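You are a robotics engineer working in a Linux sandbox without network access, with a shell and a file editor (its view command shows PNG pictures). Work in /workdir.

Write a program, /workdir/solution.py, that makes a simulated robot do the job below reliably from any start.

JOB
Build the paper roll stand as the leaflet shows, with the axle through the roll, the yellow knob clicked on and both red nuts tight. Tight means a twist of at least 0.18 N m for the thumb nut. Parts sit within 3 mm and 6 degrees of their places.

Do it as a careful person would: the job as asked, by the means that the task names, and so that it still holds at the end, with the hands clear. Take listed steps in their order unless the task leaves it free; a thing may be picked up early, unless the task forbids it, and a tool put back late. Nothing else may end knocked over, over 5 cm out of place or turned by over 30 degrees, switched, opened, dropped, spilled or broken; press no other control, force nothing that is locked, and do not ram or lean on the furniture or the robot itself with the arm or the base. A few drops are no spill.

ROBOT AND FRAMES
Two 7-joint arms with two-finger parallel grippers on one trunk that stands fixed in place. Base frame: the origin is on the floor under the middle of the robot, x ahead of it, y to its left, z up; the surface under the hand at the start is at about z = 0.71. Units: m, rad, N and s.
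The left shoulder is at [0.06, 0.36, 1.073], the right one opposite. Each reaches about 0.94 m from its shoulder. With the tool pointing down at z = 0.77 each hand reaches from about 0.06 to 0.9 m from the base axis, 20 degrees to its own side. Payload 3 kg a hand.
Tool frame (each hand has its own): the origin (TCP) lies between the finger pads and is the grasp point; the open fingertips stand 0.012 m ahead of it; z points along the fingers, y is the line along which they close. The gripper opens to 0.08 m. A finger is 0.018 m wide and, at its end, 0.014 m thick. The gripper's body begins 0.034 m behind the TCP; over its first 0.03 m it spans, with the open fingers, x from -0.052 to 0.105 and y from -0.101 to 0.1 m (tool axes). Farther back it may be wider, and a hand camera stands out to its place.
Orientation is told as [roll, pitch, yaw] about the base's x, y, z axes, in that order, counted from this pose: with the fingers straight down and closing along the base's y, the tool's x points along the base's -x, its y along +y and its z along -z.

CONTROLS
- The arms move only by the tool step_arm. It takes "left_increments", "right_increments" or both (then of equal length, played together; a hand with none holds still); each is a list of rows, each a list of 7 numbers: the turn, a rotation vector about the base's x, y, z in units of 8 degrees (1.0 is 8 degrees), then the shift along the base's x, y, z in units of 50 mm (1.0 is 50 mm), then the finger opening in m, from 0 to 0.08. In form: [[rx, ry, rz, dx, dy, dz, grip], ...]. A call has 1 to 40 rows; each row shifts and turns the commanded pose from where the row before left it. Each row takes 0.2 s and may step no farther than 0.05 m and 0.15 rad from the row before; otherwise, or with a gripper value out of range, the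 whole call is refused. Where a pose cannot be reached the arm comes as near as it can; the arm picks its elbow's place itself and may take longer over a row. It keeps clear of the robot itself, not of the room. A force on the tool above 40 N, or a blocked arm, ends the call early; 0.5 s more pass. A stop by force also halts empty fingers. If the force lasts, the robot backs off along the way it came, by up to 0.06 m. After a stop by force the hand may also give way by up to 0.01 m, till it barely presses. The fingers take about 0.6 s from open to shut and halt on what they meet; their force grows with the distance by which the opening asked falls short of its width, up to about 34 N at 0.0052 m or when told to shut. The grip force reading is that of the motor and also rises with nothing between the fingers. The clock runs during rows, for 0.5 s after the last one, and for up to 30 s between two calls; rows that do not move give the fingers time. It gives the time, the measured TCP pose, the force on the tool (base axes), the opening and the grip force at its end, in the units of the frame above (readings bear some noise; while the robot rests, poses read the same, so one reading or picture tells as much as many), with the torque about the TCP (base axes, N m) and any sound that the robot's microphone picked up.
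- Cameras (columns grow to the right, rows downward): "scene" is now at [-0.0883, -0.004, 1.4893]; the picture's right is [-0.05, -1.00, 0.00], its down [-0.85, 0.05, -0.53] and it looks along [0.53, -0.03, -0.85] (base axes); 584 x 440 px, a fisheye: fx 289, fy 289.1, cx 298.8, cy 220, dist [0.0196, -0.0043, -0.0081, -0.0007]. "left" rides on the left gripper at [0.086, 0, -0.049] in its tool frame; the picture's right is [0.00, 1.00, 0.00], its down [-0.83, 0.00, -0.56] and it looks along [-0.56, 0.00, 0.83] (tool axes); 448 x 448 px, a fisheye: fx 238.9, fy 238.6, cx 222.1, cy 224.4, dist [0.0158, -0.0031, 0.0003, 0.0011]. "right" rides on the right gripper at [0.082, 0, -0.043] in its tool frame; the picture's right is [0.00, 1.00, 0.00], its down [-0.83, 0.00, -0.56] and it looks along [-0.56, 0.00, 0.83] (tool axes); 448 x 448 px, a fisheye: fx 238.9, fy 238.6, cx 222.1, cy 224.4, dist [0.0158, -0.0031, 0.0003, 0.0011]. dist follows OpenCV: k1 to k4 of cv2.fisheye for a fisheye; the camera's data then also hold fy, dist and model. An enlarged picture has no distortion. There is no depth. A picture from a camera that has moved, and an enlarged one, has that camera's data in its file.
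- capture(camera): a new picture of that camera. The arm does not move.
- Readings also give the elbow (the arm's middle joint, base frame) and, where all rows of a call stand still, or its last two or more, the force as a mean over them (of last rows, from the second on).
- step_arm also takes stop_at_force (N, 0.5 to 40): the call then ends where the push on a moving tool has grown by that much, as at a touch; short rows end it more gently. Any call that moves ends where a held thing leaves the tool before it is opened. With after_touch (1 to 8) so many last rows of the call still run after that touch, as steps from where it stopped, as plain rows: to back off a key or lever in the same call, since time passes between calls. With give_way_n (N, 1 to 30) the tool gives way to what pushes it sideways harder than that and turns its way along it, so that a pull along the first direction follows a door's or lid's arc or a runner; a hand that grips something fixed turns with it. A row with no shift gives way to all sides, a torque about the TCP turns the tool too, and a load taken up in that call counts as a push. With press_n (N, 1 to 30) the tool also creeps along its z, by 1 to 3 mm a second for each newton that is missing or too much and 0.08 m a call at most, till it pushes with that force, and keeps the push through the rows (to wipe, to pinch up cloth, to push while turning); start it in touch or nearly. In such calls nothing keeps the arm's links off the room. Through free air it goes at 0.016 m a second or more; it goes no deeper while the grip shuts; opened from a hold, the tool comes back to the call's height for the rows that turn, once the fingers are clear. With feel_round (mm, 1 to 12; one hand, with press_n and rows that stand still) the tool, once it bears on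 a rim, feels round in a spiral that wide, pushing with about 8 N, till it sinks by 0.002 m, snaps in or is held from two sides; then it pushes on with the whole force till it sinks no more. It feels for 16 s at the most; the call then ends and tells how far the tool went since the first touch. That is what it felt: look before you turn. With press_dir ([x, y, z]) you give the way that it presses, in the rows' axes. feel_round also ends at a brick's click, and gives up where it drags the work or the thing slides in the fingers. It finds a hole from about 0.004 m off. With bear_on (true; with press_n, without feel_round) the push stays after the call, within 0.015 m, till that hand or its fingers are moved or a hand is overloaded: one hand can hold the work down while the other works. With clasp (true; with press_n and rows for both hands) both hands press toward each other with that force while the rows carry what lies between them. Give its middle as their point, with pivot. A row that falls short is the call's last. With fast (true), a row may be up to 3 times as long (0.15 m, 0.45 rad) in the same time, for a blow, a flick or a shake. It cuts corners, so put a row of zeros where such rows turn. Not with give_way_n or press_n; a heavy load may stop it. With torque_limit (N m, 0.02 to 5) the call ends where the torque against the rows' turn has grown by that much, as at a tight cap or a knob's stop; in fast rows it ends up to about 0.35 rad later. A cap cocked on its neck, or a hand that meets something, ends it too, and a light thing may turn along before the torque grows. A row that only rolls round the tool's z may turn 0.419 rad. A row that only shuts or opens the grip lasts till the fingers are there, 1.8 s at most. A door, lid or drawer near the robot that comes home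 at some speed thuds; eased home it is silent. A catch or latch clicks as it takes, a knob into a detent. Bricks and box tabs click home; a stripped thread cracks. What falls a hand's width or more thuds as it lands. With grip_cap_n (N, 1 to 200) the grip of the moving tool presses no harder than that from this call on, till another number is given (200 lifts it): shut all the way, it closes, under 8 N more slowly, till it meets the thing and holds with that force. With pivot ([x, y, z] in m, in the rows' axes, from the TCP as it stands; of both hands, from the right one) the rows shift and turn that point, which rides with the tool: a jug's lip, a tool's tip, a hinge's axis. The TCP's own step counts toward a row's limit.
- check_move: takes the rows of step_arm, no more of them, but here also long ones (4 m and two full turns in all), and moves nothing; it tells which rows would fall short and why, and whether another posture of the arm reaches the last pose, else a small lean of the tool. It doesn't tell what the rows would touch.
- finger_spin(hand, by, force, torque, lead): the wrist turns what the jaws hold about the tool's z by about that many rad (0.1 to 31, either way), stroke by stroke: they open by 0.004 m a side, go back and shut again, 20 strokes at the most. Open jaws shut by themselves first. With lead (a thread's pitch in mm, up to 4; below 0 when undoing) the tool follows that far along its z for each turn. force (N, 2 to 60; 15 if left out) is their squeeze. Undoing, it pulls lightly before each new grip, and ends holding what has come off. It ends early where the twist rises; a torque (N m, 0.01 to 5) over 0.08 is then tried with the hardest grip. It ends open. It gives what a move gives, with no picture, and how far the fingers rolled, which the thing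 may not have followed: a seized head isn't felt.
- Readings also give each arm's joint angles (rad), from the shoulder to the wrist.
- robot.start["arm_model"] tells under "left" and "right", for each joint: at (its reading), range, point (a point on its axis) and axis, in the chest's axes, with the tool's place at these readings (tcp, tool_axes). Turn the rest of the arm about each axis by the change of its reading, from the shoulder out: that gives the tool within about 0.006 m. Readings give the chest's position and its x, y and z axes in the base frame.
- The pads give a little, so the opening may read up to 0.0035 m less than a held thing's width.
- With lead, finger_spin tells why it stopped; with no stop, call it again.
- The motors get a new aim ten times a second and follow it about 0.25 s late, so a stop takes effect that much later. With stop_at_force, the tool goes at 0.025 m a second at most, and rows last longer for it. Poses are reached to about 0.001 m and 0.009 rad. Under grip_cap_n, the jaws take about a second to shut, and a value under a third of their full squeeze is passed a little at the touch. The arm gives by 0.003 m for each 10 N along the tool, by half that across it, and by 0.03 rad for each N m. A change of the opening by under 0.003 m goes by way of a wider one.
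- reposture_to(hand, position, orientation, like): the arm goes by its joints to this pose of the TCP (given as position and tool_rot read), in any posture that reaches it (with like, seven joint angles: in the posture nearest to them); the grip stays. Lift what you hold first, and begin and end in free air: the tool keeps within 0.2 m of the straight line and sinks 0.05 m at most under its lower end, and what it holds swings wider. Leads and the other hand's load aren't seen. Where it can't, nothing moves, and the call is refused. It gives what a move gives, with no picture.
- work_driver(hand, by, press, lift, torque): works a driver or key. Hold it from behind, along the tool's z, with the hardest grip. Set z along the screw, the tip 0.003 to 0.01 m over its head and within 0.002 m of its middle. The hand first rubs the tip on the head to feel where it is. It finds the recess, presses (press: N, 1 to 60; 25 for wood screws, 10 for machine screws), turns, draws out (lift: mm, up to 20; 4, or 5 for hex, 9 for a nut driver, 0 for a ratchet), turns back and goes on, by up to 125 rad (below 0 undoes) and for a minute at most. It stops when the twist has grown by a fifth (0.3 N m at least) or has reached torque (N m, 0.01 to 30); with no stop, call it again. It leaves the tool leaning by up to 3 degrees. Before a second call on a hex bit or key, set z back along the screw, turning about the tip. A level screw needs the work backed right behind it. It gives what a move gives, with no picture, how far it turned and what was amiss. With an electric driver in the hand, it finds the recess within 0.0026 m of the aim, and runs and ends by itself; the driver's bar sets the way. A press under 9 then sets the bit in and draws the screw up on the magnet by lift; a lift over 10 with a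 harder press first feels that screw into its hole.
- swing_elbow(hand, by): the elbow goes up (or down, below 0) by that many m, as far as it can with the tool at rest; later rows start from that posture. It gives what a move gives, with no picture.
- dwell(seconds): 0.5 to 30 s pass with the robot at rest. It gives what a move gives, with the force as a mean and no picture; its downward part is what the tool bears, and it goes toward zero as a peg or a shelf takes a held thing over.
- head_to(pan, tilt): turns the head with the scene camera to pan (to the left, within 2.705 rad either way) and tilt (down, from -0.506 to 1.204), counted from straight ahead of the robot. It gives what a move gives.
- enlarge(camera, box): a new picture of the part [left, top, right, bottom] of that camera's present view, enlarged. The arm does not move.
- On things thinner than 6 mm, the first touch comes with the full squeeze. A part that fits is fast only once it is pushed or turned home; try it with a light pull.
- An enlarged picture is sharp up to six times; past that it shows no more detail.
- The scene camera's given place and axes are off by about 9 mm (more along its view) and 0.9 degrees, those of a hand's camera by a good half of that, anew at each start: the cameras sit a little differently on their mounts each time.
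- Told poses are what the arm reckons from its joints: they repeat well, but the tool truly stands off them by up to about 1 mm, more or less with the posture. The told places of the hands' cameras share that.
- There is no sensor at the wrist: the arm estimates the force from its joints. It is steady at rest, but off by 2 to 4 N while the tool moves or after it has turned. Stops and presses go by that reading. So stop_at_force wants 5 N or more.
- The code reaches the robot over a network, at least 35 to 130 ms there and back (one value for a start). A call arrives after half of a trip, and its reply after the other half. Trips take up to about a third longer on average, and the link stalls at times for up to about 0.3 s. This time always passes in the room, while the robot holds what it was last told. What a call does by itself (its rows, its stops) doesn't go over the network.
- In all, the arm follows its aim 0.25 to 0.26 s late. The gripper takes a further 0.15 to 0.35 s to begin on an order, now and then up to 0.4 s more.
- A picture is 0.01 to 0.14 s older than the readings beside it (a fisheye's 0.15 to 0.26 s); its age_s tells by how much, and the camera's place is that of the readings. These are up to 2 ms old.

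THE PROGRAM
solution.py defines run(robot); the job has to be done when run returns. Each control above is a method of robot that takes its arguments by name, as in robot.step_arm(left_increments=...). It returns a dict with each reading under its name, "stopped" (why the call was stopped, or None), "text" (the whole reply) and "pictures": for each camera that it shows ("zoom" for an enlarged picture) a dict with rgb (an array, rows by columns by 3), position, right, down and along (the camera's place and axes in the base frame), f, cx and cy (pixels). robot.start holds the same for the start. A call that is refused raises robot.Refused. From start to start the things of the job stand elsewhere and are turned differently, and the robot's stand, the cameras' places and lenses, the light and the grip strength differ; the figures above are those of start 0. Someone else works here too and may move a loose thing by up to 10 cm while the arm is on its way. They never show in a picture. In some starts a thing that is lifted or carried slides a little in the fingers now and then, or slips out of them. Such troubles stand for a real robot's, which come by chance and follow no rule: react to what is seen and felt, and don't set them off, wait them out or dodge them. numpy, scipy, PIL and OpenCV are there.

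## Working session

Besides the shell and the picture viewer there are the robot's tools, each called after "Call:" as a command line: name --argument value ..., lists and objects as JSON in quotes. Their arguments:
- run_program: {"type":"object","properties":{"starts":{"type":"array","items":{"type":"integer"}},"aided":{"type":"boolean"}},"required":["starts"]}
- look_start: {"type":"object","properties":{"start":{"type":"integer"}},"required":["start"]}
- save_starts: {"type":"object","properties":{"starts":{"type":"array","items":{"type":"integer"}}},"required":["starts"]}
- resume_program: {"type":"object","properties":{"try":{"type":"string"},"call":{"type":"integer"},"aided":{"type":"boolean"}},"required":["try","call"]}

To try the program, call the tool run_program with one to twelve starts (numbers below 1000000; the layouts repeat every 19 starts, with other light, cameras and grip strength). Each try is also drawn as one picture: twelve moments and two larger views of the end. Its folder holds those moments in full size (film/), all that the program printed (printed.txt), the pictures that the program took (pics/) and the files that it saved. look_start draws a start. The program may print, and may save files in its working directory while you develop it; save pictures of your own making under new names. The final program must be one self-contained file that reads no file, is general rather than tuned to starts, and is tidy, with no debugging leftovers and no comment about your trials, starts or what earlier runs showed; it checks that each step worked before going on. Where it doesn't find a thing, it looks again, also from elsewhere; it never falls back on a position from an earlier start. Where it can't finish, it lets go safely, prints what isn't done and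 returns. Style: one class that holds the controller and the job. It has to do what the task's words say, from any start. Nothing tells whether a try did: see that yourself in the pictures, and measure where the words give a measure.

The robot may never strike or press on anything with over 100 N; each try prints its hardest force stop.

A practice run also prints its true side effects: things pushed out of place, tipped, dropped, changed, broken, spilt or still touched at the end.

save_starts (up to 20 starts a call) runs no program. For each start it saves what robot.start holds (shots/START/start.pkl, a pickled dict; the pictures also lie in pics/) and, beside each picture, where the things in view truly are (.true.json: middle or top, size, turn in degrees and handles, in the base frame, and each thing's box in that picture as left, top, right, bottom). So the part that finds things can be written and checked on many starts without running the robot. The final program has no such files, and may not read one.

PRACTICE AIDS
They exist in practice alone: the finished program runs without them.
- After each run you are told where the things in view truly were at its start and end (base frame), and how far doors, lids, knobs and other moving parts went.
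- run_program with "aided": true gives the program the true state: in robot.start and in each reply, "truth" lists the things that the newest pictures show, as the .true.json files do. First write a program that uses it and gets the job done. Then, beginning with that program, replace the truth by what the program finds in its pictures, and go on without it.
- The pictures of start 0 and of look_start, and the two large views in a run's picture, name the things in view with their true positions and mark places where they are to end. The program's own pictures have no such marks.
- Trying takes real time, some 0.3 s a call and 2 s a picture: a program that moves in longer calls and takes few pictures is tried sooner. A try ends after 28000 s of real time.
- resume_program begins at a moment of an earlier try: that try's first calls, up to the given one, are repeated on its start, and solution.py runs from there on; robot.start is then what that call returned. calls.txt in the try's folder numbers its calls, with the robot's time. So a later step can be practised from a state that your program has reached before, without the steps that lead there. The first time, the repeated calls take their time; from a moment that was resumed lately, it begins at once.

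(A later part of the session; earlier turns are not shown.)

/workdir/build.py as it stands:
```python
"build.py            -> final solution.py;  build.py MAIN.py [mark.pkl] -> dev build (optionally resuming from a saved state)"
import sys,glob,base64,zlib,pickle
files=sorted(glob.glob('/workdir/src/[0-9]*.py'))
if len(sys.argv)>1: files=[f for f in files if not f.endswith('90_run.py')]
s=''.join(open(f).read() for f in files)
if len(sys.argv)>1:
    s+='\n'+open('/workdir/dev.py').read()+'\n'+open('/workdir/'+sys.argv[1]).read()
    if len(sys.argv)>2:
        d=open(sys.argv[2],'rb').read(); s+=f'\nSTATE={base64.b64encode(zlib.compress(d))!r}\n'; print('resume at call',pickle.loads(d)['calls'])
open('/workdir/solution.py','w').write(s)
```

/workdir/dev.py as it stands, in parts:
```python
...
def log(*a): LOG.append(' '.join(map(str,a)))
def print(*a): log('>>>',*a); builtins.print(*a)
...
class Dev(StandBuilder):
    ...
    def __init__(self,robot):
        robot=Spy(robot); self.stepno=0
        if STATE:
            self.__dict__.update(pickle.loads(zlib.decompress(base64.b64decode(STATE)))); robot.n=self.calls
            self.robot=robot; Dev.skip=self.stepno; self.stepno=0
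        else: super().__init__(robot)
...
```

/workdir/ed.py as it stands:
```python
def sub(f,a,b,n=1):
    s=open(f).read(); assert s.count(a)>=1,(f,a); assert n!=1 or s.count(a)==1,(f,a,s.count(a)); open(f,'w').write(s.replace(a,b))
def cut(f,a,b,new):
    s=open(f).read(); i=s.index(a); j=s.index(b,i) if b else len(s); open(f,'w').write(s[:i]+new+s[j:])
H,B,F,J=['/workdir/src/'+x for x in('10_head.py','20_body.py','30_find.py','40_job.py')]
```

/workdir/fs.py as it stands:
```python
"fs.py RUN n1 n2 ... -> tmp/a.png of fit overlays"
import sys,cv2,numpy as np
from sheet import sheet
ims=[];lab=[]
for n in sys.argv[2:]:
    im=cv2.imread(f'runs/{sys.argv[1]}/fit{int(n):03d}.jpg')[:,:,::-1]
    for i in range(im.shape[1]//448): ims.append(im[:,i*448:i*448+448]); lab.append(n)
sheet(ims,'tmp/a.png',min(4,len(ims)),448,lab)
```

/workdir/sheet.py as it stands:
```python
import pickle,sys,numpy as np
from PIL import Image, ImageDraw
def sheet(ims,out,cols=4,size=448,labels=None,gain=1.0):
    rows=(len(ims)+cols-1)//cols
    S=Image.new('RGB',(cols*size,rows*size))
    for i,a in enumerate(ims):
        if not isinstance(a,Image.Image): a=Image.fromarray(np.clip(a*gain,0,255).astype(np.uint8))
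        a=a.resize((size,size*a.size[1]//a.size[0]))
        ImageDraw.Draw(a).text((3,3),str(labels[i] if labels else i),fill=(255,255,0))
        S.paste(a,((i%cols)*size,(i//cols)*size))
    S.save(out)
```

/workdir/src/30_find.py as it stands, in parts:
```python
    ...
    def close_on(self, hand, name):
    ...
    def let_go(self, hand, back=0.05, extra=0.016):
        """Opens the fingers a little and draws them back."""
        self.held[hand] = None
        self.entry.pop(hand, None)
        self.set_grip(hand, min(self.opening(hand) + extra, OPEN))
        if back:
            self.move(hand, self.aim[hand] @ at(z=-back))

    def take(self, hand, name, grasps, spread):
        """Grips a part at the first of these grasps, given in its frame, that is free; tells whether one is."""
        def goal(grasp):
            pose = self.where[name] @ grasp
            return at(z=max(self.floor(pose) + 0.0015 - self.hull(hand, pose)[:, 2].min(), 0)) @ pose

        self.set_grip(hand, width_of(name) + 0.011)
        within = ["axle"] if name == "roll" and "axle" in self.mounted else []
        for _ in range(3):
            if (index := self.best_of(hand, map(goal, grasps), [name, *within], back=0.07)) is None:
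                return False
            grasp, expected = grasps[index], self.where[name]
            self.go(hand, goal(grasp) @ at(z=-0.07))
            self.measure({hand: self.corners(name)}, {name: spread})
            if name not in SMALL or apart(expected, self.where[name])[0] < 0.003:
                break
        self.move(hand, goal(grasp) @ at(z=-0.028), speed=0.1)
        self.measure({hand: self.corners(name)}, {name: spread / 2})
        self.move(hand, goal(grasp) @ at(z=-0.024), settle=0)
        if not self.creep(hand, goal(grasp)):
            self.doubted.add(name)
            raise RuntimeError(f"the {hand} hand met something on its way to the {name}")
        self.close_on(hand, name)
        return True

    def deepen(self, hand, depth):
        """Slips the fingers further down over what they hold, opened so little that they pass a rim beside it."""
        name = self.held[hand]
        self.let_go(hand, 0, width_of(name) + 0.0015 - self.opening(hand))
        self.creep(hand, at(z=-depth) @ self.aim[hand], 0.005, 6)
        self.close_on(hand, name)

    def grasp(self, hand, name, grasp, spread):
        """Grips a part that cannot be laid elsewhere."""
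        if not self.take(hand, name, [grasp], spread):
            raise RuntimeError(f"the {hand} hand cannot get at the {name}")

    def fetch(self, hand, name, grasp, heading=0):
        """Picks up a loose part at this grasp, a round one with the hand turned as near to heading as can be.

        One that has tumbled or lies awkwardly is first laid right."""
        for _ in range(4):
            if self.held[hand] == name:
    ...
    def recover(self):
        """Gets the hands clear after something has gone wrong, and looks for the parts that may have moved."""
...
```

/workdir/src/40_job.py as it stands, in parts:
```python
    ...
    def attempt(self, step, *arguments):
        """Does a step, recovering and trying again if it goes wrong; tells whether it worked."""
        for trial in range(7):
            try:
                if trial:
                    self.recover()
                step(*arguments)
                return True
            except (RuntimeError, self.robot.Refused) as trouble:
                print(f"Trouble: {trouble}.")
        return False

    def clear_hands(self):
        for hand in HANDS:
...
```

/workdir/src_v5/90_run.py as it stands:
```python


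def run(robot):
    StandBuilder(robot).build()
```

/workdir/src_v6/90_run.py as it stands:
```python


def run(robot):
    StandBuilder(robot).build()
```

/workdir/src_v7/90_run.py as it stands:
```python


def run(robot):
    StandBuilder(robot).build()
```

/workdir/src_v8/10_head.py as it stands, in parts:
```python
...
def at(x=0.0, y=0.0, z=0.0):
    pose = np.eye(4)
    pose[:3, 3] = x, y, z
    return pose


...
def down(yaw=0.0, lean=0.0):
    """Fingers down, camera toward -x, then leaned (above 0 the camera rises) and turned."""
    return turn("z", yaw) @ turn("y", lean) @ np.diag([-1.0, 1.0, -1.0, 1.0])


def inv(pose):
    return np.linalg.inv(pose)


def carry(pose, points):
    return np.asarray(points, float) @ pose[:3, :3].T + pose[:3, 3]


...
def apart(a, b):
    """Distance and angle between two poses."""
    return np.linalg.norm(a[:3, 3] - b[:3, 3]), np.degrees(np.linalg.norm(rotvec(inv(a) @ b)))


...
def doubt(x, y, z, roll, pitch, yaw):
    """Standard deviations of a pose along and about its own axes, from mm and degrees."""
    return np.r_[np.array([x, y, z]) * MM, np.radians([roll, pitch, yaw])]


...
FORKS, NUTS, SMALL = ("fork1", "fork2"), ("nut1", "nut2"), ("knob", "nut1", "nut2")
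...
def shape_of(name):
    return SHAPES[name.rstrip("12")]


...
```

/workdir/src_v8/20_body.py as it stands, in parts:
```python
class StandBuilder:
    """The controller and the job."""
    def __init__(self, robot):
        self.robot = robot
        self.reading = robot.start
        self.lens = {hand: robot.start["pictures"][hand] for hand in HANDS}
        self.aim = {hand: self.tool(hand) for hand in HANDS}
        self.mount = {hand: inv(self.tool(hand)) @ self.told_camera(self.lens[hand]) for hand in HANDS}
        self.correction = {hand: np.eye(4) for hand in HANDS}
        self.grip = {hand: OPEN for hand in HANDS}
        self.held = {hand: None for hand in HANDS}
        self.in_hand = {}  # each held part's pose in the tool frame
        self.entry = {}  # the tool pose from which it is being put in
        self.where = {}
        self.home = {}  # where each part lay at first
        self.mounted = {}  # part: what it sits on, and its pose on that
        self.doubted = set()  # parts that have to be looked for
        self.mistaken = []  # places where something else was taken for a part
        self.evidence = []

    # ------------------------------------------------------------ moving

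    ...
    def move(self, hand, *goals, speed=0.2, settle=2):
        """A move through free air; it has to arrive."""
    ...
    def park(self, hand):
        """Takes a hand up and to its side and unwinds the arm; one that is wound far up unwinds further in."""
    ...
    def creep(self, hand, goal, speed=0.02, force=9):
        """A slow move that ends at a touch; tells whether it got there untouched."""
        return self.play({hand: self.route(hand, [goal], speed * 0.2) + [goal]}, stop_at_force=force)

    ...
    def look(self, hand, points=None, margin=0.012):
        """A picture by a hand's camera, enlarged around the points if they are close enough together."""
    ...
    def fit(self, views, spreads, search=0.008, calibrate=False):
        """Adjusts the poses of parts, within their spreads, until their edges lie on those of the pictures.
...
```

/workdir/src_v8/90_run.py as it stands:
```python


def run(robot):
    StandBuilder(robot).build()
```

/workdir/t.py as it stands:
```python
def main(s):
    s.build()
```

Call:
resume_program --try "046_start18" --call 66 --aided true

```text
start 18: the program ran to its end; ended at 142 s after 35 calls; force stops 0; side effects: roll cheek0 is still touched; roll knob is still touched; picture: runs/060_start18/film.png
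truly, at the start (base frame, m): roll stand board middle [0.405, -0.039, 0.731], turned 87.0 degrees; forked side piece middle [0.471, -0.302, 0.72], turned 9.0 degrees; forked side piece middle [0.468, -0.392, 0.72], turned 10.0 degrees; wooden axle middle [0.39, 0.349, 0.729], turned 171.0 degrees; drawing paper roll middle [0.457, 0.339, 0.742], turned 171.0 degrees; pen ledge middle [0.547, 0.325, 0.729], turned -99.0 degrees; paper clamp bar middle [0.341, 0.357, 0.726], turned -99.0 degrees; thumb nut middle [0.263, 0.028, 0.718], turned 34.0 degrees; thumb nut middle [0.281, -0.305, 0.718], turned 98.0 degrees; axle knob middle [0.32, -0.38, 0.725], turned 176.0 degrees; small black parts tray middle [0.431, -0.344, 0.715], turned -94.0 degrees; pine green marker cap middle [0.737, -0.341, 0.826], turned -74.0 degrees; salmon marker cap middle [0.749, -0.33, 0.829], turned -101.0 degrees; emerald green marker cap middle [0.683, -0.197, 0.716], turned -77.0 degrees; lilac marker cap middle [0.735, -0.381, 0.82], turned 26.0 degrees; yellow marker cap middle [0.762, -0.322, 0.825], turned -96.0 degrees
truly, at the end (base frame, m): roll stand board middle [0.405, -0.039, 0.731], turned 87.0 degrees; forked side piece middle [0.475, -0.306, 0.72], turned -113.0 degrees; forked side piece middle [0.47, -0.396, 0.72], turned -113.0 degrees; wooden axle middle [0.39, 0.349, 0.729], turned 171.0 degrees; drawing paper roll middle [0.457, 0.339, 0.742], turned 171.0 degrees; pen ledge middle [0.547, 0.325, 0.729], turned -99.0 degrees; paper clamp bar middle [0.341, 0.357, 0.726], turned -99.0 degrees; thumb nut middle [0.263, 0.028, 0.718], turned 34.0 degrees; thumb nut middle [0.281, -0.305, 0.718], turned 98.0 degrees; axle knob middle [0.322, -0.381, 0.726],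 turned 175.0 degrees; small black parts tray middle [0.434, -0.347, 0.715], turned -95.0 degrees; pen cup middle [0.768, -0.361, 0.759], turned 90.0 degrees; striped drawing middle [0.798, -0.024, 0.711], its own corners [[0.91, -0.167, 0.71], [0.895, 0.129, 0.719], [0.687, 0.117, 0.726], [0.712, -0.169, 0.73]], 100% lying open
```

```bash
cd /workdir && grep -v '^ #' runs/060_start18/log.txt | cut -c1-200
```

```text
pressed 735.2 F [ 2.5 -1.4 -0.2] T [-0.25  0.02  0.08] o 0.0273 L 26.9 (320, -381, 726, 0, 176.0) (432, -345, 715, 0, -94.0)
twist 0 735.4 F [ 0.5 -2.  -3.7] T [-0.1   0.22  0.05] o 0.0273 L 27.2 (321, -381, 726, 0, 175.0) (432, -346, 715, 0, -95.0)
twist 5 735.7 F [ 1.1 -5.9 -3.7] T [-0.21  0.11 -0.16] o 0.0273 L 27.3 (321, -381, 726, 0, 175.0) (433, -346, 715, 0, -95.0)
twist 10 735.5 F [-0.6 -4.9 -4.3] T [-0.23  0.27 -0.21] o 0.0272 L 27.3 (321, -381, 726, 0, 175.0) (433, -346, 715, 0, -95.0)
twist 15 735.6 F [ 1.6 -5.3 -4.3] T [-0.06  0.07 -0.37] o 0.0267 L 26.9 (321, -381, 726, 0, 175.0) (433, -346, 715, 0, -95.0)
twist 20 735.6 F [ 0.6 -6.6 -3.9] T [-0.23  0.2  -0.4 ] o 0.0267 L 26.8 (321, -381, 726, 1, 175.0) (433, -346, 715, 0, -95.0)
twist 25 735.7 F [-1.  -6.5 -2.8] T [-0.19  0.08 -0.3 ] o 0.0267 L 26.8 (322, -381, 726, 1, 175.0) (433, -346, 715, 0, -95.0)
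twist 18 736.1 F [ 1.6 -4.6 -4.7] T [-0.23  0.17  0.43] o 0.0267 L 26.8 (322, -380, 726, 1, 175.0) (433, -346, 715, 0, -95.0)
twist 11 736.1 F [ 2.4 -2.9 -4.2] T [-0.39  0.03  0.18] o 0.0272 L 27.1 (322, -380, 726, 1, 175.0) (433, -346, 715, 0, -95.0)
twist 4 736.3 F [-0.7 -1.3 -0.9] T [-0.06  0.13  0.35] o 0.0273 L 26.6 (322, -380, 726, 1, 175.0) (433, -346, 715, 0, -95.0)
twist -3 736.3 F [ 1.9  1.3 -1.4] T [-0.05  0.05  0.24] o 0.0273 L 26.8 (322, -380, 726, 1, 175.0) (434, -346, 715, 0, -95.0)
twist -10 736.8 F [3.1 1.8 1.1] T [-0.2  -0.08  0.38] o 0.0272 L 26.7 (322, -380, 726, 1, 175.0) (434, -347, 715, 0, -95.0)
twist -17 737.0 F [2.4 1.5 0.8] T [-0.27 -0.01  0.33] o 0.0269 L 26.2 (322, -381, 726, 1, 175.0) (433, -347, 715, 0, -95.0)
twist -24 737.1 F [-0.3  3.2  1.6] T [-0.06 -0.01  0.31] o 0.0272 L 28.5 (322, -381, 726, 1, 175.0) (434, -347, 715, 0, -95.0)
twist -17 737.2 F [ 2.  -1.8  0. ] T [ 0.05 -0.01 -0.24] o 0.0269 L 27.6 (322, -381, 726, 1, 175.0) (434, -347, 715, 0, -95.0)
twist -10 737.2 F [ 0.9 -3.  -0.5] T [ 0.09  0.12 -0.22] o 0.0272 L 27.6 (322, -381, 726, 1, 175.0) (434, -347, 715, 0, -95.0)
twist -3 736.9 F [ 0.  -2.2 -0.1] T [-0.18  0.1  -0.23] o 0.0273 L 27.2 (322, -381, 726, 1, 175.0) (434, -347, 715, 0, -95.0)
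max rss 85 MB, cpu 1 s
```

```bash
cd /workdir
python3 - <<'E'
from ed import *
sub(F,'''        self.close_on(hand, name)
        return True
''','''        self.close_on(hand, name)
        for support in ("small tray", "large tray"):
            place = carry(inv(self.where[support]), self.where[name][:3, 3])
            if name in SMALL and -0.011 < (np.abs(place) - shape_of(support).solids[0].half)[:2].max() < 0.006:
                self.try_loose(hand, support, place)
        return True

    def try_loose(self, hand, support, place):
        """Lifts a part that was gripped at a place on a tray's rim by a little; it stays if the tray comes along."""
        name, start, lying = self.held[hand], self.aim[hand], self.where[support]
        self.fit([self.look(hand)], {support: doubt(3, 3, 0.1, 0.1, 0.1, 1)})
        self.move(hand, at(z=0.01) @ start, speed=0.02)
        self.fit([self.look(hand)], {support: doubt(0.5, 0.5, 5, 2, 2, 0.2)}, 0.015)
        risen = (carry(self.where[support], place) - carry(lying, place))[2]
        self.where[support] = lying
        if risen > 0.005:
            self.creep(hand, start)
            self.let_go(hand)
            raise RuntimeError(f"the {name} is stuck fast on the {support}")
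''')
E
cat > t_loose.py <<'E'
def main(s):
    old=s.try_loose
    def spy(hand,support,place):
        log('try_loose',support,place*1000); old(hand,support,place)
    s.try_loose=spy
    for i in range(3):
        try:
            if i: s.recover()
            s.fetch("right", "knob", at(z=0.017) @ down(0, -15), 140); log('TAKEN'); break
        except RuntimeError as e: log('E',e)
    s.recover()
    for name in ('nut1','nut2'):
        if s.held['right']: break
        s.fetch('right',name,at(z=0.016)@down())
        g=s.aim['right']
        try: spy('right','small tray',carry(inv(s.where['small tray']),s.where[name][:3,3])*[1,1,0]); log('loose')
        except RuntimeError as e: log('E',e); continue
        s.creep('right',g); s.let_go('right')
    s.park('right')
E
python3 build.py t_loose.py runs/033_start18/mark_1.pkl
```

```text
resume at call 49
```

Call:
resume_program --try "033_start18" --call 49

```text
start 18: the program ran to its end; ended at 132 s after 27 calls; force stops 0; side effects: none; picture: runs/061_start18/film.png
truly, at the start (base frame, m): roll stand board middle [0.405, -0.039, 0.731], turned 87.0 degrees; forked side piece middle [0.471, -0.302, 0.72], turned 9.0 degrees; forked side piece middle [0.468, -0.392, 0.72], turned 10.0 degrees; wooden axle middle [0.39, 0.349, 0.729], turned 171.0 degrees; drawing paper roll middle [0.457, 0.339, 0.742], turned 171.0 degrees; pen ledge middle [0.547, 0.325, 0.729], turned -99.0 degrees; paper clamp bar middle [0.341, 0.357, 0.726], turned -99.0 degrees; thumb nut middle [0.263, 0.028, 0.718], turned 34.0 degrees; thumb nut middle [0.281, -0.305, 0.718], turned 98.0 degrees; axle knob middle [0.32, -0.38, 0.725], turned 176.0 degrees; small black parts tray middle [0.431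, -0.344, 0.715], turned -94.0 degrees; pine green marker cap middle [0.737, -0.341, 0.826], turned -74.0 degrees; salmon marker cap middle [0.749, -0.33, 0.829], turned -101.0 degrees; emerald green marker cap middle [0.683, -0.197, 0.716], turned -77.0 degrees; lilac marker cap middle [0.735, -0.381, 0.82], turned 26.0 degrees; yellow marker cap middle [0.762, -0.322, 0.825], turned -96.0 degrees
truly, at the end (base frame, m): roll stand board middle [0.405, -0.039, 0.731], turned 87.0 degrees; forked side piece middle [0.473, -0.301, 0.72], turned 10.0 degrees; forked side piece middle [0.47, -0.391, 0.72], turned 10.0 degrees; wooden axle middle [0.39, 0.349, 0.729], turned 171.0 degrees; drawing paper roll middle [0.457, 0.339, 0.742], turned 171.0 degrees; pen ledge middle [0.547, 0.325, 0.729], turned -99.0 degrees; paper clamp bar middle [0.341, 0.357, 0.726], turned -99.0 degrees; thumb nut middle [0.263, 0.028, 0.718], turned 34.0 degrees; thumb nut middle [0.281, -0.305, 0.718], turned 98.0 degrees; axle knob middle [0.321, -0.379, 0.726], turned 176.0 degrees; small black parts tray middle [0.433, -0.343, 0.715], turned -94.0 degrees; emerald green marker middle [0.695, -0.251, 0.716], turned -79.0 degrees; lilac marker cap middle [0.735, -0.381, 0.82], turned 26.0 degrees; emerald green marker cap middle [0.683, -0.197, 0.716], turned -77.0 degrees; rose pink marker middle [0.708, -0.243, 0.716], turned -77.0 degrees; pine green marker cap middle [0.737, -0.341, 0.826], turned -74.0 degrees
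Traceback (most recent call last):
  File "solution.py", line 1837, in main
    if i: s.recover()
          ~~~~~~~~~^^
  File "solution.py", line 1777, in recover
    Dev.troubles=getattr(Dev,'troubles',0)+1; self.mark(f'T{Dev.troubles}'); log('recover',self.held,self.doubted); super().recover(); log('recovered',self.held)
                                              ~~~~~~~~~^^^^^^^^^^^^^^^^^^^^
  File "solution.py", line 1766, in mark
    pickle.dump(d,open(f'mark_{label}.pkl','wb')); log(f'== {label} call {self.robot.n} t={self.reading["time_s"]:.0f}'); open('log.txt','w').write('\n'.join(LOG)+'\n')
    ~~~~~~~~~~~^^^^^^^^^^^^^^^^^^^^^^^^^^^^^^^^^^
AttributeError: Can't get local object 'main.<locals>.spy'
```

```bash
cd /workdir && cut -c1-220 runs/061_start18/log.txt | head -14; ls runs/061_start18/fit*; python3 fs.py 061_start18 $(ls runs/061_start18/fit* | tail -2 | grep -o 'fit[0-9]*' | sed 's/fit0*//')
```

```text
 meas 1-3 #54 knob 0.59/0.69/0.72 [-0.6 -1.   5.2] [-0.7 -0.8  0. ]
 meas 4-4 #59 knob 0.82 [0.6 2.9 0.7] [ 0.   0.2 -0. ]
 meas 5-5 #64 knob 0.82 [ 0.2 -0.1  0.3] [0.  0.1 0. ]
 meas 6-6 #66 knob 0.83 [ 0.4 -0.   0. ] [0. 0. 0.]
 #68 t=123 step_arm {'stop_at_force': 9} r [ 319.8 -378.5  738.2] F[1.2 0.3 0.3] T[ 0.04  0.45 -0.21] o38.6 
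try_loose small tray [-42.61 108.26   7.62]
 fit 7 #70 v[4] small tray 0.71 [1.6 2.  0.2] [ 0.2 -0.4 -0.8] [0.71]
 fit 8 #73 v[5] small tray 0.73 [1.1 0.6 5.1] [ 1.7 -1.3  0.4] [0.73]
 #74 t=129 step_arm {'stop_at_force': 9} r [ 320.6 -378.5  738.5] F[-0.7 -1.2 -0.2] T[ 0.13 -0.17  0.06] o27.2 
E the knob is stuck fast on the small tray
>>> Traceback (most recent call last):
  File "solution.py", line 1837, in main
    if i: s.recover()
          ~~~~~~~~~^^
runs/061_start18/fit001.jpg
runs/061_start18/fit002.jpg
runs/061_start18/fit003.jpg
runs/061_start18/fit004.jpg
runs/061_start18/fit005.jpg
runs/061_start18/fit006.jpg
runs/061_start18/fit007.jpg
runs/061_start18/fit008.jpg
```

View /workdir/tmp/a.png

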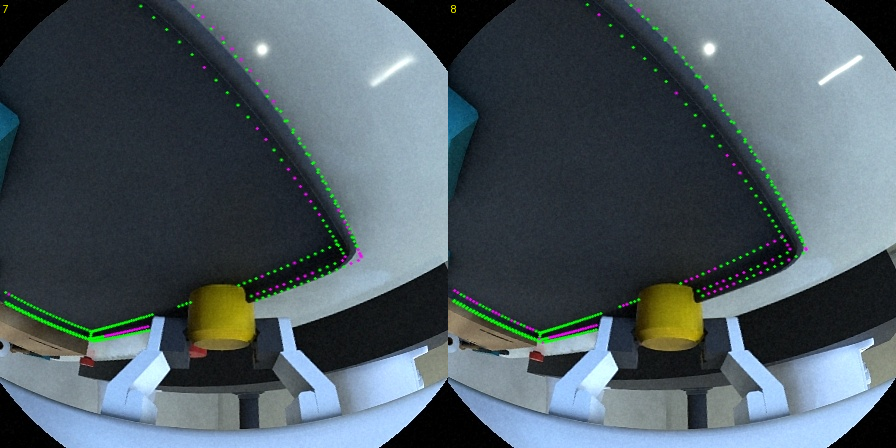

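```bash
cd /workdir && cat > t_loose.py <<'E'
def main(s):
    near=min(NUTS,key=lambda n:apart(s.where[n],s.where['small tray'])[0])
    for heading in (0,60,130):
        s.fetch('right',near,at(z=0.016)@down(),heading); g=s.aim['right']
        p=carry(inv(s.where['small tray']),s.where[near][:3,3]); p[:2]=np.clip(p[:2],-.105,.105)
        try: s.try_loose('right','small tray',p); log('loose'); s.creep('right',g); s.let_go('right')
        except RuntimeError as e: log('E',e)
    log(s.attempt(s.fetch,"right", "knob", at(z=0.017) @ down(0, -15), 140))
    s.attempt(s.clear_hands)
Dev.attempt=StandBuilder.attempt
E
python3 build.py t_loose.py runs/033_start18/mark_1.pkl
```

```text
resume at call 49
```

Call:
resume_program --try "033_start18" --call 49

```text
start 18: the program ran to its end; ended at 385 s after 233 calls; force stops 0; side effects: none; picture: runs/062_start18/film.png
truly, at the start (base frame, m): roll stand board middle [0.405, -0.039, 0.731], turned 87.0 degrees; forked side piece middle [0.471, -0.302, 0.72], turned 9.0 degrees; forked side piece middle [0.468, -0.392, 0.72], turned 10.0 degrees; wooden axle middle [0.39, 0.349, 0.729], turned 171.0 degrees; drawing paper roll middle [0.457, 0.339, 0.742], turned 171.0 degrees; pen ledge middle [0.547, 0.325, 0.729], turned -99.0 degrees; paper clamp bar middle [0.341, 0.357, 0.726], turned -99.0 degrees; thumb nut middle [0.263, 0.028, 0.718], turned 34.0 degrees; thumb nut middle [0.281, -0.305, 0.718], turned 98.0 degrees; axle knob middle [0.32, -0.38, 0.725], turned 176.0 degrees; small black parts tray middle [0.431, -0.344, 0.715], turned -94.0 degrees; pine green marker cap middle [0.737, -0.341, 0.826], turned -74.0 degrees; salmon marker cap middle [0.749, -0.33, 0.829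], turned -101.0 degrees; emerald green marker cap middle [0.683, -0.197, 0.716], turned -77.0 degrees; lilac marker cap middle [0.735, -0.381, 0.82], turned 26.0 degrees; yellow marker cap middle [0.762, -0.322, 0.825], turned -96.0 degrees
truly, at the end (base frame, m): roll stand board middle [0.405, -0.038, 0.731], turned 87.0 degrees; forked side piece middle [0.482, -0.253, 0.72], turned 33.0 degrees; forked side piece middle [0.519, -0.335, 0.72], turned 33.0 degrees; wooden axle middle [0.39, 0.349, 0.729], turned 171.0 degrees; drawing paper roll middle [0.457, 0.339, 0.742], turned 171.0 degrees; pen ledge middle [0.547, 0.325, 0.729], turned -99.0 degrees; paper clamp bar middle [0.341, 0.357, 0.726], turned -99.0 degrees; thumb nut middle [0.263, 0.028, 0.718], turned 34.0 degrees; thumb nut middle [0.419, -0.327, 0.722], turned -162.0 degrees; axle knob middle [0.381, -0.391, 0.726], turned -158.0 degrees; large black parts tray middle [0.463, 0.338, 0.719], turned -99.0 degrees; small black parts tray middle [0.465, -0.309, 0.715], turned -68.0 degrees
Trouble: the knob is stuck fast on the small tray.
Trouble: the knob is stuck fast on the small tray.
Trouble: the knob is stuck fast on the small tray.
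```

```bash
cd /workdir && grep -v "check:" runs/062_start18/log.txt | cut -c1-170 | tail -75
```

```text
 meas 1-1 #104 nut1 0.80 [0.1 0.5 1.8] [-0.  0. -0.]
 meas 2-2 #106 nut1 0.76 [-0.3 -0.5 -0.2] [-0.  -0.2 -0. ]
 #108 t=119 step_arm {'stop_at_force': 9} r [ 279.1 -303.6  726.4] F[-1.   0.4  1.7] T[ 0.04 -0.15 -0.03] o37.7 
 #113 t=133 step_arm {'stop_at_force': 6} r [ 380.  -340.3  730. ] F[ 1.  -0.5  0.5] T[ 0.01 -0.06  0.25] o27.2 stopped in row 14 (right hand): the force on the tool chan
 examine nut1 views 2 True [ 381.  -340.7  716.3] [-0.   0.4  0.1] 0.89 0.89 0.78 0.48 0.49 0.48 0.53 0.43 0.47 0.54 0.56 0.57 0.45 0.37 0.42
 fit 3 #123 v[2, 3] nut1 0.89 [ 0. -0.  0.] [ 0. -0.  0.] [0.88, 0.89]
 meas 4-4 #128 nut1 0.87 [ 0.2 -0.1  1.2] [-0.  0.  0.]
 meas 5-5 #130 nut1 0.88 [-0.  -0.1  0.3] [-0.  0.  0.]
 #132 t=158 step_arm {'stop_at_force': 9} r [ 381.2 -340.7  737.2] F[-0.2 -1.1  0.1] T[0.07 0.05 0.03] o38.1 
 fit 6 #134 v[6] small tray 0.62 [ 4.8 -3.1 -0. ] [-0.2  0.  -0.1] [0.62]
 fit 7 #136 v[7] small tray 0.72 [-0.8  1.   1.9] [ 0.4  1.5 -0.4] [0.72]
loose
 #137 t=163 step_arm {'stop_at_force': 9} r [ 381.1 -340.8  737.1] F[-0.6  0.1  0.2] T[-0.07 -0.17  0.  ] o26.7 
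 meas 8-8 #144 nut1 0.86 [0.6 0.2 1.2] [-0.  0.  0.]
 meas 9-9 #146 nut1 0.87 [ 0.3 -0.3  0.3] [-0.  0.  0.]
 #148 t=178 step_arm {'stop_at_force': 9} r [ 381.8 -341.   737.5] F[0.  0.2 1.1] T[0.22 0.07 0.14] o37.7 
 fit 10 #150 v[10] small tray 0.76 [-0.  -0.2  0.3] [-0.1 -0.3 -0.1] [0.76]
 fit 11 #152 v[11] small tray 0.78 [ 0.8 -0.8  1.5] [ 0.4  0.2 -0.1] [0.78]
loose
 #153 t=182 step_arm {'stop_at_force': 9} r [ 381.7 -341.2  737.4] F[0.9 0.5 0.5] T[-0.22  0.14  0.14] o25.2 
 meas 12-12 #160 nut1 0.86 [0.7 0.9 1.3] [ 0.   0.1 -0. ]
 meas 13-13 #162 nut1 0.88 [ 0.1 -0.1  0.3] [ 0.  0. -0.]
 #164 t=197 step_arm {'stop_at_force': 9} r [ 381.4 -339.8  737.3] F[ 0.7 -0.9  0.9] T[0.29 0.22 0.01] o38.2 
 fit 14 #166 v[14] small tray 0.66 [2.6 3.9 0.3] [-0.  -0.2 -0.2] [0.66]
 fit 15 #168 v[15] small tray 0.64 [ 0.5 -0.5  3.2] [-1.3  1.2  0.3] [0.64]
loose
 #169 t=202 step_arm {'stop_at_force': 9} r [ 381.4 -340.1  737.1] F[-0.6 -0.4  0.7] T[ 0.03 -0.12  0.14] o26.7 
 meas 16-18 #177 knob 0.57/0.67/0.71 [-0.6 -1.1  5. ] [-0.8 -0.8  0. ]
 meas 19-19 #182 knob 0.81 [0.5 2.9 0.8] [ 0.   0.2 -0. ]
 meas 20-20 #186 knob 0.83 [ 0.2 -0.4  0.3] [ 0.   0.1 -0. ]
 meas 21-21 #189 knob 0.82 [0.1 0.1 0.2] [0. 0. 0.]
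 #191 t=239 step_arm {'stop_at_force': 9} r [ 319.1 -379.5  738.5] F[-0.3 -0.5  1.3] T[ 0.15  0.07 -0.05] o38.6 
 fit 22 #193 v[20] small tray 0.72 [1.5 2.7 0.1] [ 0.1 -0.3 -0.3] [0.72]
 fit 23 #195 v[21] small tray 0.75 [1.1 0.8 2.6] [ 2.3 -1.8  0.2] [0.75]
 #196 t=244 step_arm {'stop_at_force': 9} r [ 319.7 -379.   738.6] F[-1.   0.6  1.5] T[-0.02 -0.08  0.26] o27.2 
>>> Trouble: the knob is stuck fast on the small tray.
== T1 call 198 t=247
recover {'left': None, 'right': None} set()
 #199 t=249 dwell {'seconds': 2} 
 #206 t=265 reposture_to {'hand': 'right'} r [ 357.1 -562.7 1059.9] F[-2.5 -4.5  3.6] T[-0.04 -0.21 -0.03] o79.9[-0.6  -0.4   0.    2.48 -0.    1.33  0.01] 
recovered {'left': None, 'right': None}
 meas 24-24 #212 knob 0.83 [ 0.   0.5 -0.3] [ 0.1 -0.1  0. ]
 meas 25-25 #214 knob 0.83 [ 0.  -0.6  0.1] [ 0. -0.  0.]
 #216 t=281 step_arm {'stop_at_force': 9} r [ 320.6 -377.9  738. ] F[-0.4 -1.2 -1.5] T[ 0.23  0.1  -0.15] o38.6 
 fit 26 #218 v[24] small tray 0.60 [1.2 0.1 0.3] [ 0.3 -0.3 -0.5] [0.6]
 fit 27 #221 v[25] small tray 0.77 [2.3 0.6 4.9] [ 2.8 -2.5  0.2] [0.77]
 #222 t=287 step_arm {'stop_at_force': 9} r [ 321.4 -378.7  740.3] F[-0.5 -1.3 -1.1] T[ 0.34 -0.26  0.35] o27.2 
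>>> Trouble: the knob is stuck fast on the small tray.
== T2 call 225 t=291
recover {'left': None, 'right': None} set()
 #226 t=294 dwell {'seconds': 2} 
recovered {'left': None, 'right': None}
 meas 28-28 #238 knob 0.79 [-1.  -0.6 -1.7] [ 0.2 -0.1  0. ]
 meas 29-29 #240 knob 0.82 [ 0.5 -0.2 -0.2] [ 0. -0.  0.]
 #242 t=323 step_arm {'stop_at_force': 9} r [ 322.  -379.1  738.6] F[-0.5  1.3  0.6] T[-0.26  0.08 -0.22] o38.6 
 fit 30 #244 v[28] small tray 0.65 [ 1.5 -0.3  0.1] [ 0.1 -0.4 -1.2] [0.65]
 fit 31 #247 v[29] small tray 0.67 [1.7 1.4 3.7] [ 2.5 -1.1  0.5] [0.67]
 #248 t=329 step_arm {'stop_at_force': 9} r [ 323.4 -378.9  739.7] F[-0.2 -0.8 -0.6] T[ 0.07 -0.1  -0.11] o27.2 
>>> Trouble: the knob is stuck fast on the small tray.
== T3 call 251 t=333
recover {'left': None, 'right': None} set()
 #252 t=336 dwell {'seconds': 2} 
recovered {'left': None, 'right': None}
 meas 32-32 #264 knob 0.77 [-0.6  1.4  1.8] [-0.2 -0.2  0. ]
 meas 33-33 #266 knob 0.79 [0.2 0.4 0.5] [-0.1 -0.   0. ]
 #268 t=362 step_arm {'stop_at_force': 9} r [ 322.5 -380.4  738.9] F[-0.9  0.1  0.5] T[ 0.03 -0.19  0.01] o39.1 
 fit 34 #270 v[32] small tray 0.82 [-4.5 -9.9  0.2] [-0.4  0.1  0.5] [0.82]
 fit 35 #273 v[33] small tray 0.58 [  0.6  -0.6 -10.1] [2.9 1.5 0. ] [0.58]
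True
 #277 t=375 step_arm {'stop_at_force': 6} r [ 377.7 -390.9  739.9] F[-0.2 -0.3 -0.8] T[ 0.15 -0.04 -0.06] o26.7 stopped in row 13 (right hand): the force on the tool chan
 #282 t=385 reposture_to {'hand': 'right'} r [ 357.2 -563.  1059.9] F[-0.3 -1.9  0.1] T[0.06 0.06 0.03] o42.7[-0.6  -0.4   0.    2.48  0.    1.33  0.  ] 
max rss 128 MB, cpu 29 s
```

```bash
cd /workdir && python3 - <<'E'
from ed import *
sub(F,'''        if risen > 0.005:
            self.creep(hand, start)''','''        if risen > 0.005:
            self.stuck += 1
            self.creep(hand, start)''')
sub(B,'''        self.evidence = []

    # ---''','''        self.stuck = 0  # how often a light pull has not freed a part
        self.evidence = []

    # ---''')
sub(J,'''        """Does a step, recovering and trying again if it goes wrong; tells whether it worked."""
        for trial in range(7):''','''        """Does a step, recovering and trying again unless a part is stuck for good; tells whether it worked."""
        for trial in range(7):''')
sub(J,'''                print(f"Trouble: {trouble}.")
''','''                print(f"Trouble: {trouble}.")
                if self.stuck > 1:
                    break
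''')
E
sed -i 's/            self.robot=robot; Dev.skip/            self.__dict__.setdefault("stuck",0); self.robot=robot; Dev.skip/' dev.py
python3 build.py && python3 lint.py; python3 build.py t.py && cp -r src src_v9
```

```text
undefined set()
unused set()
no attr set()
1730 lines
```

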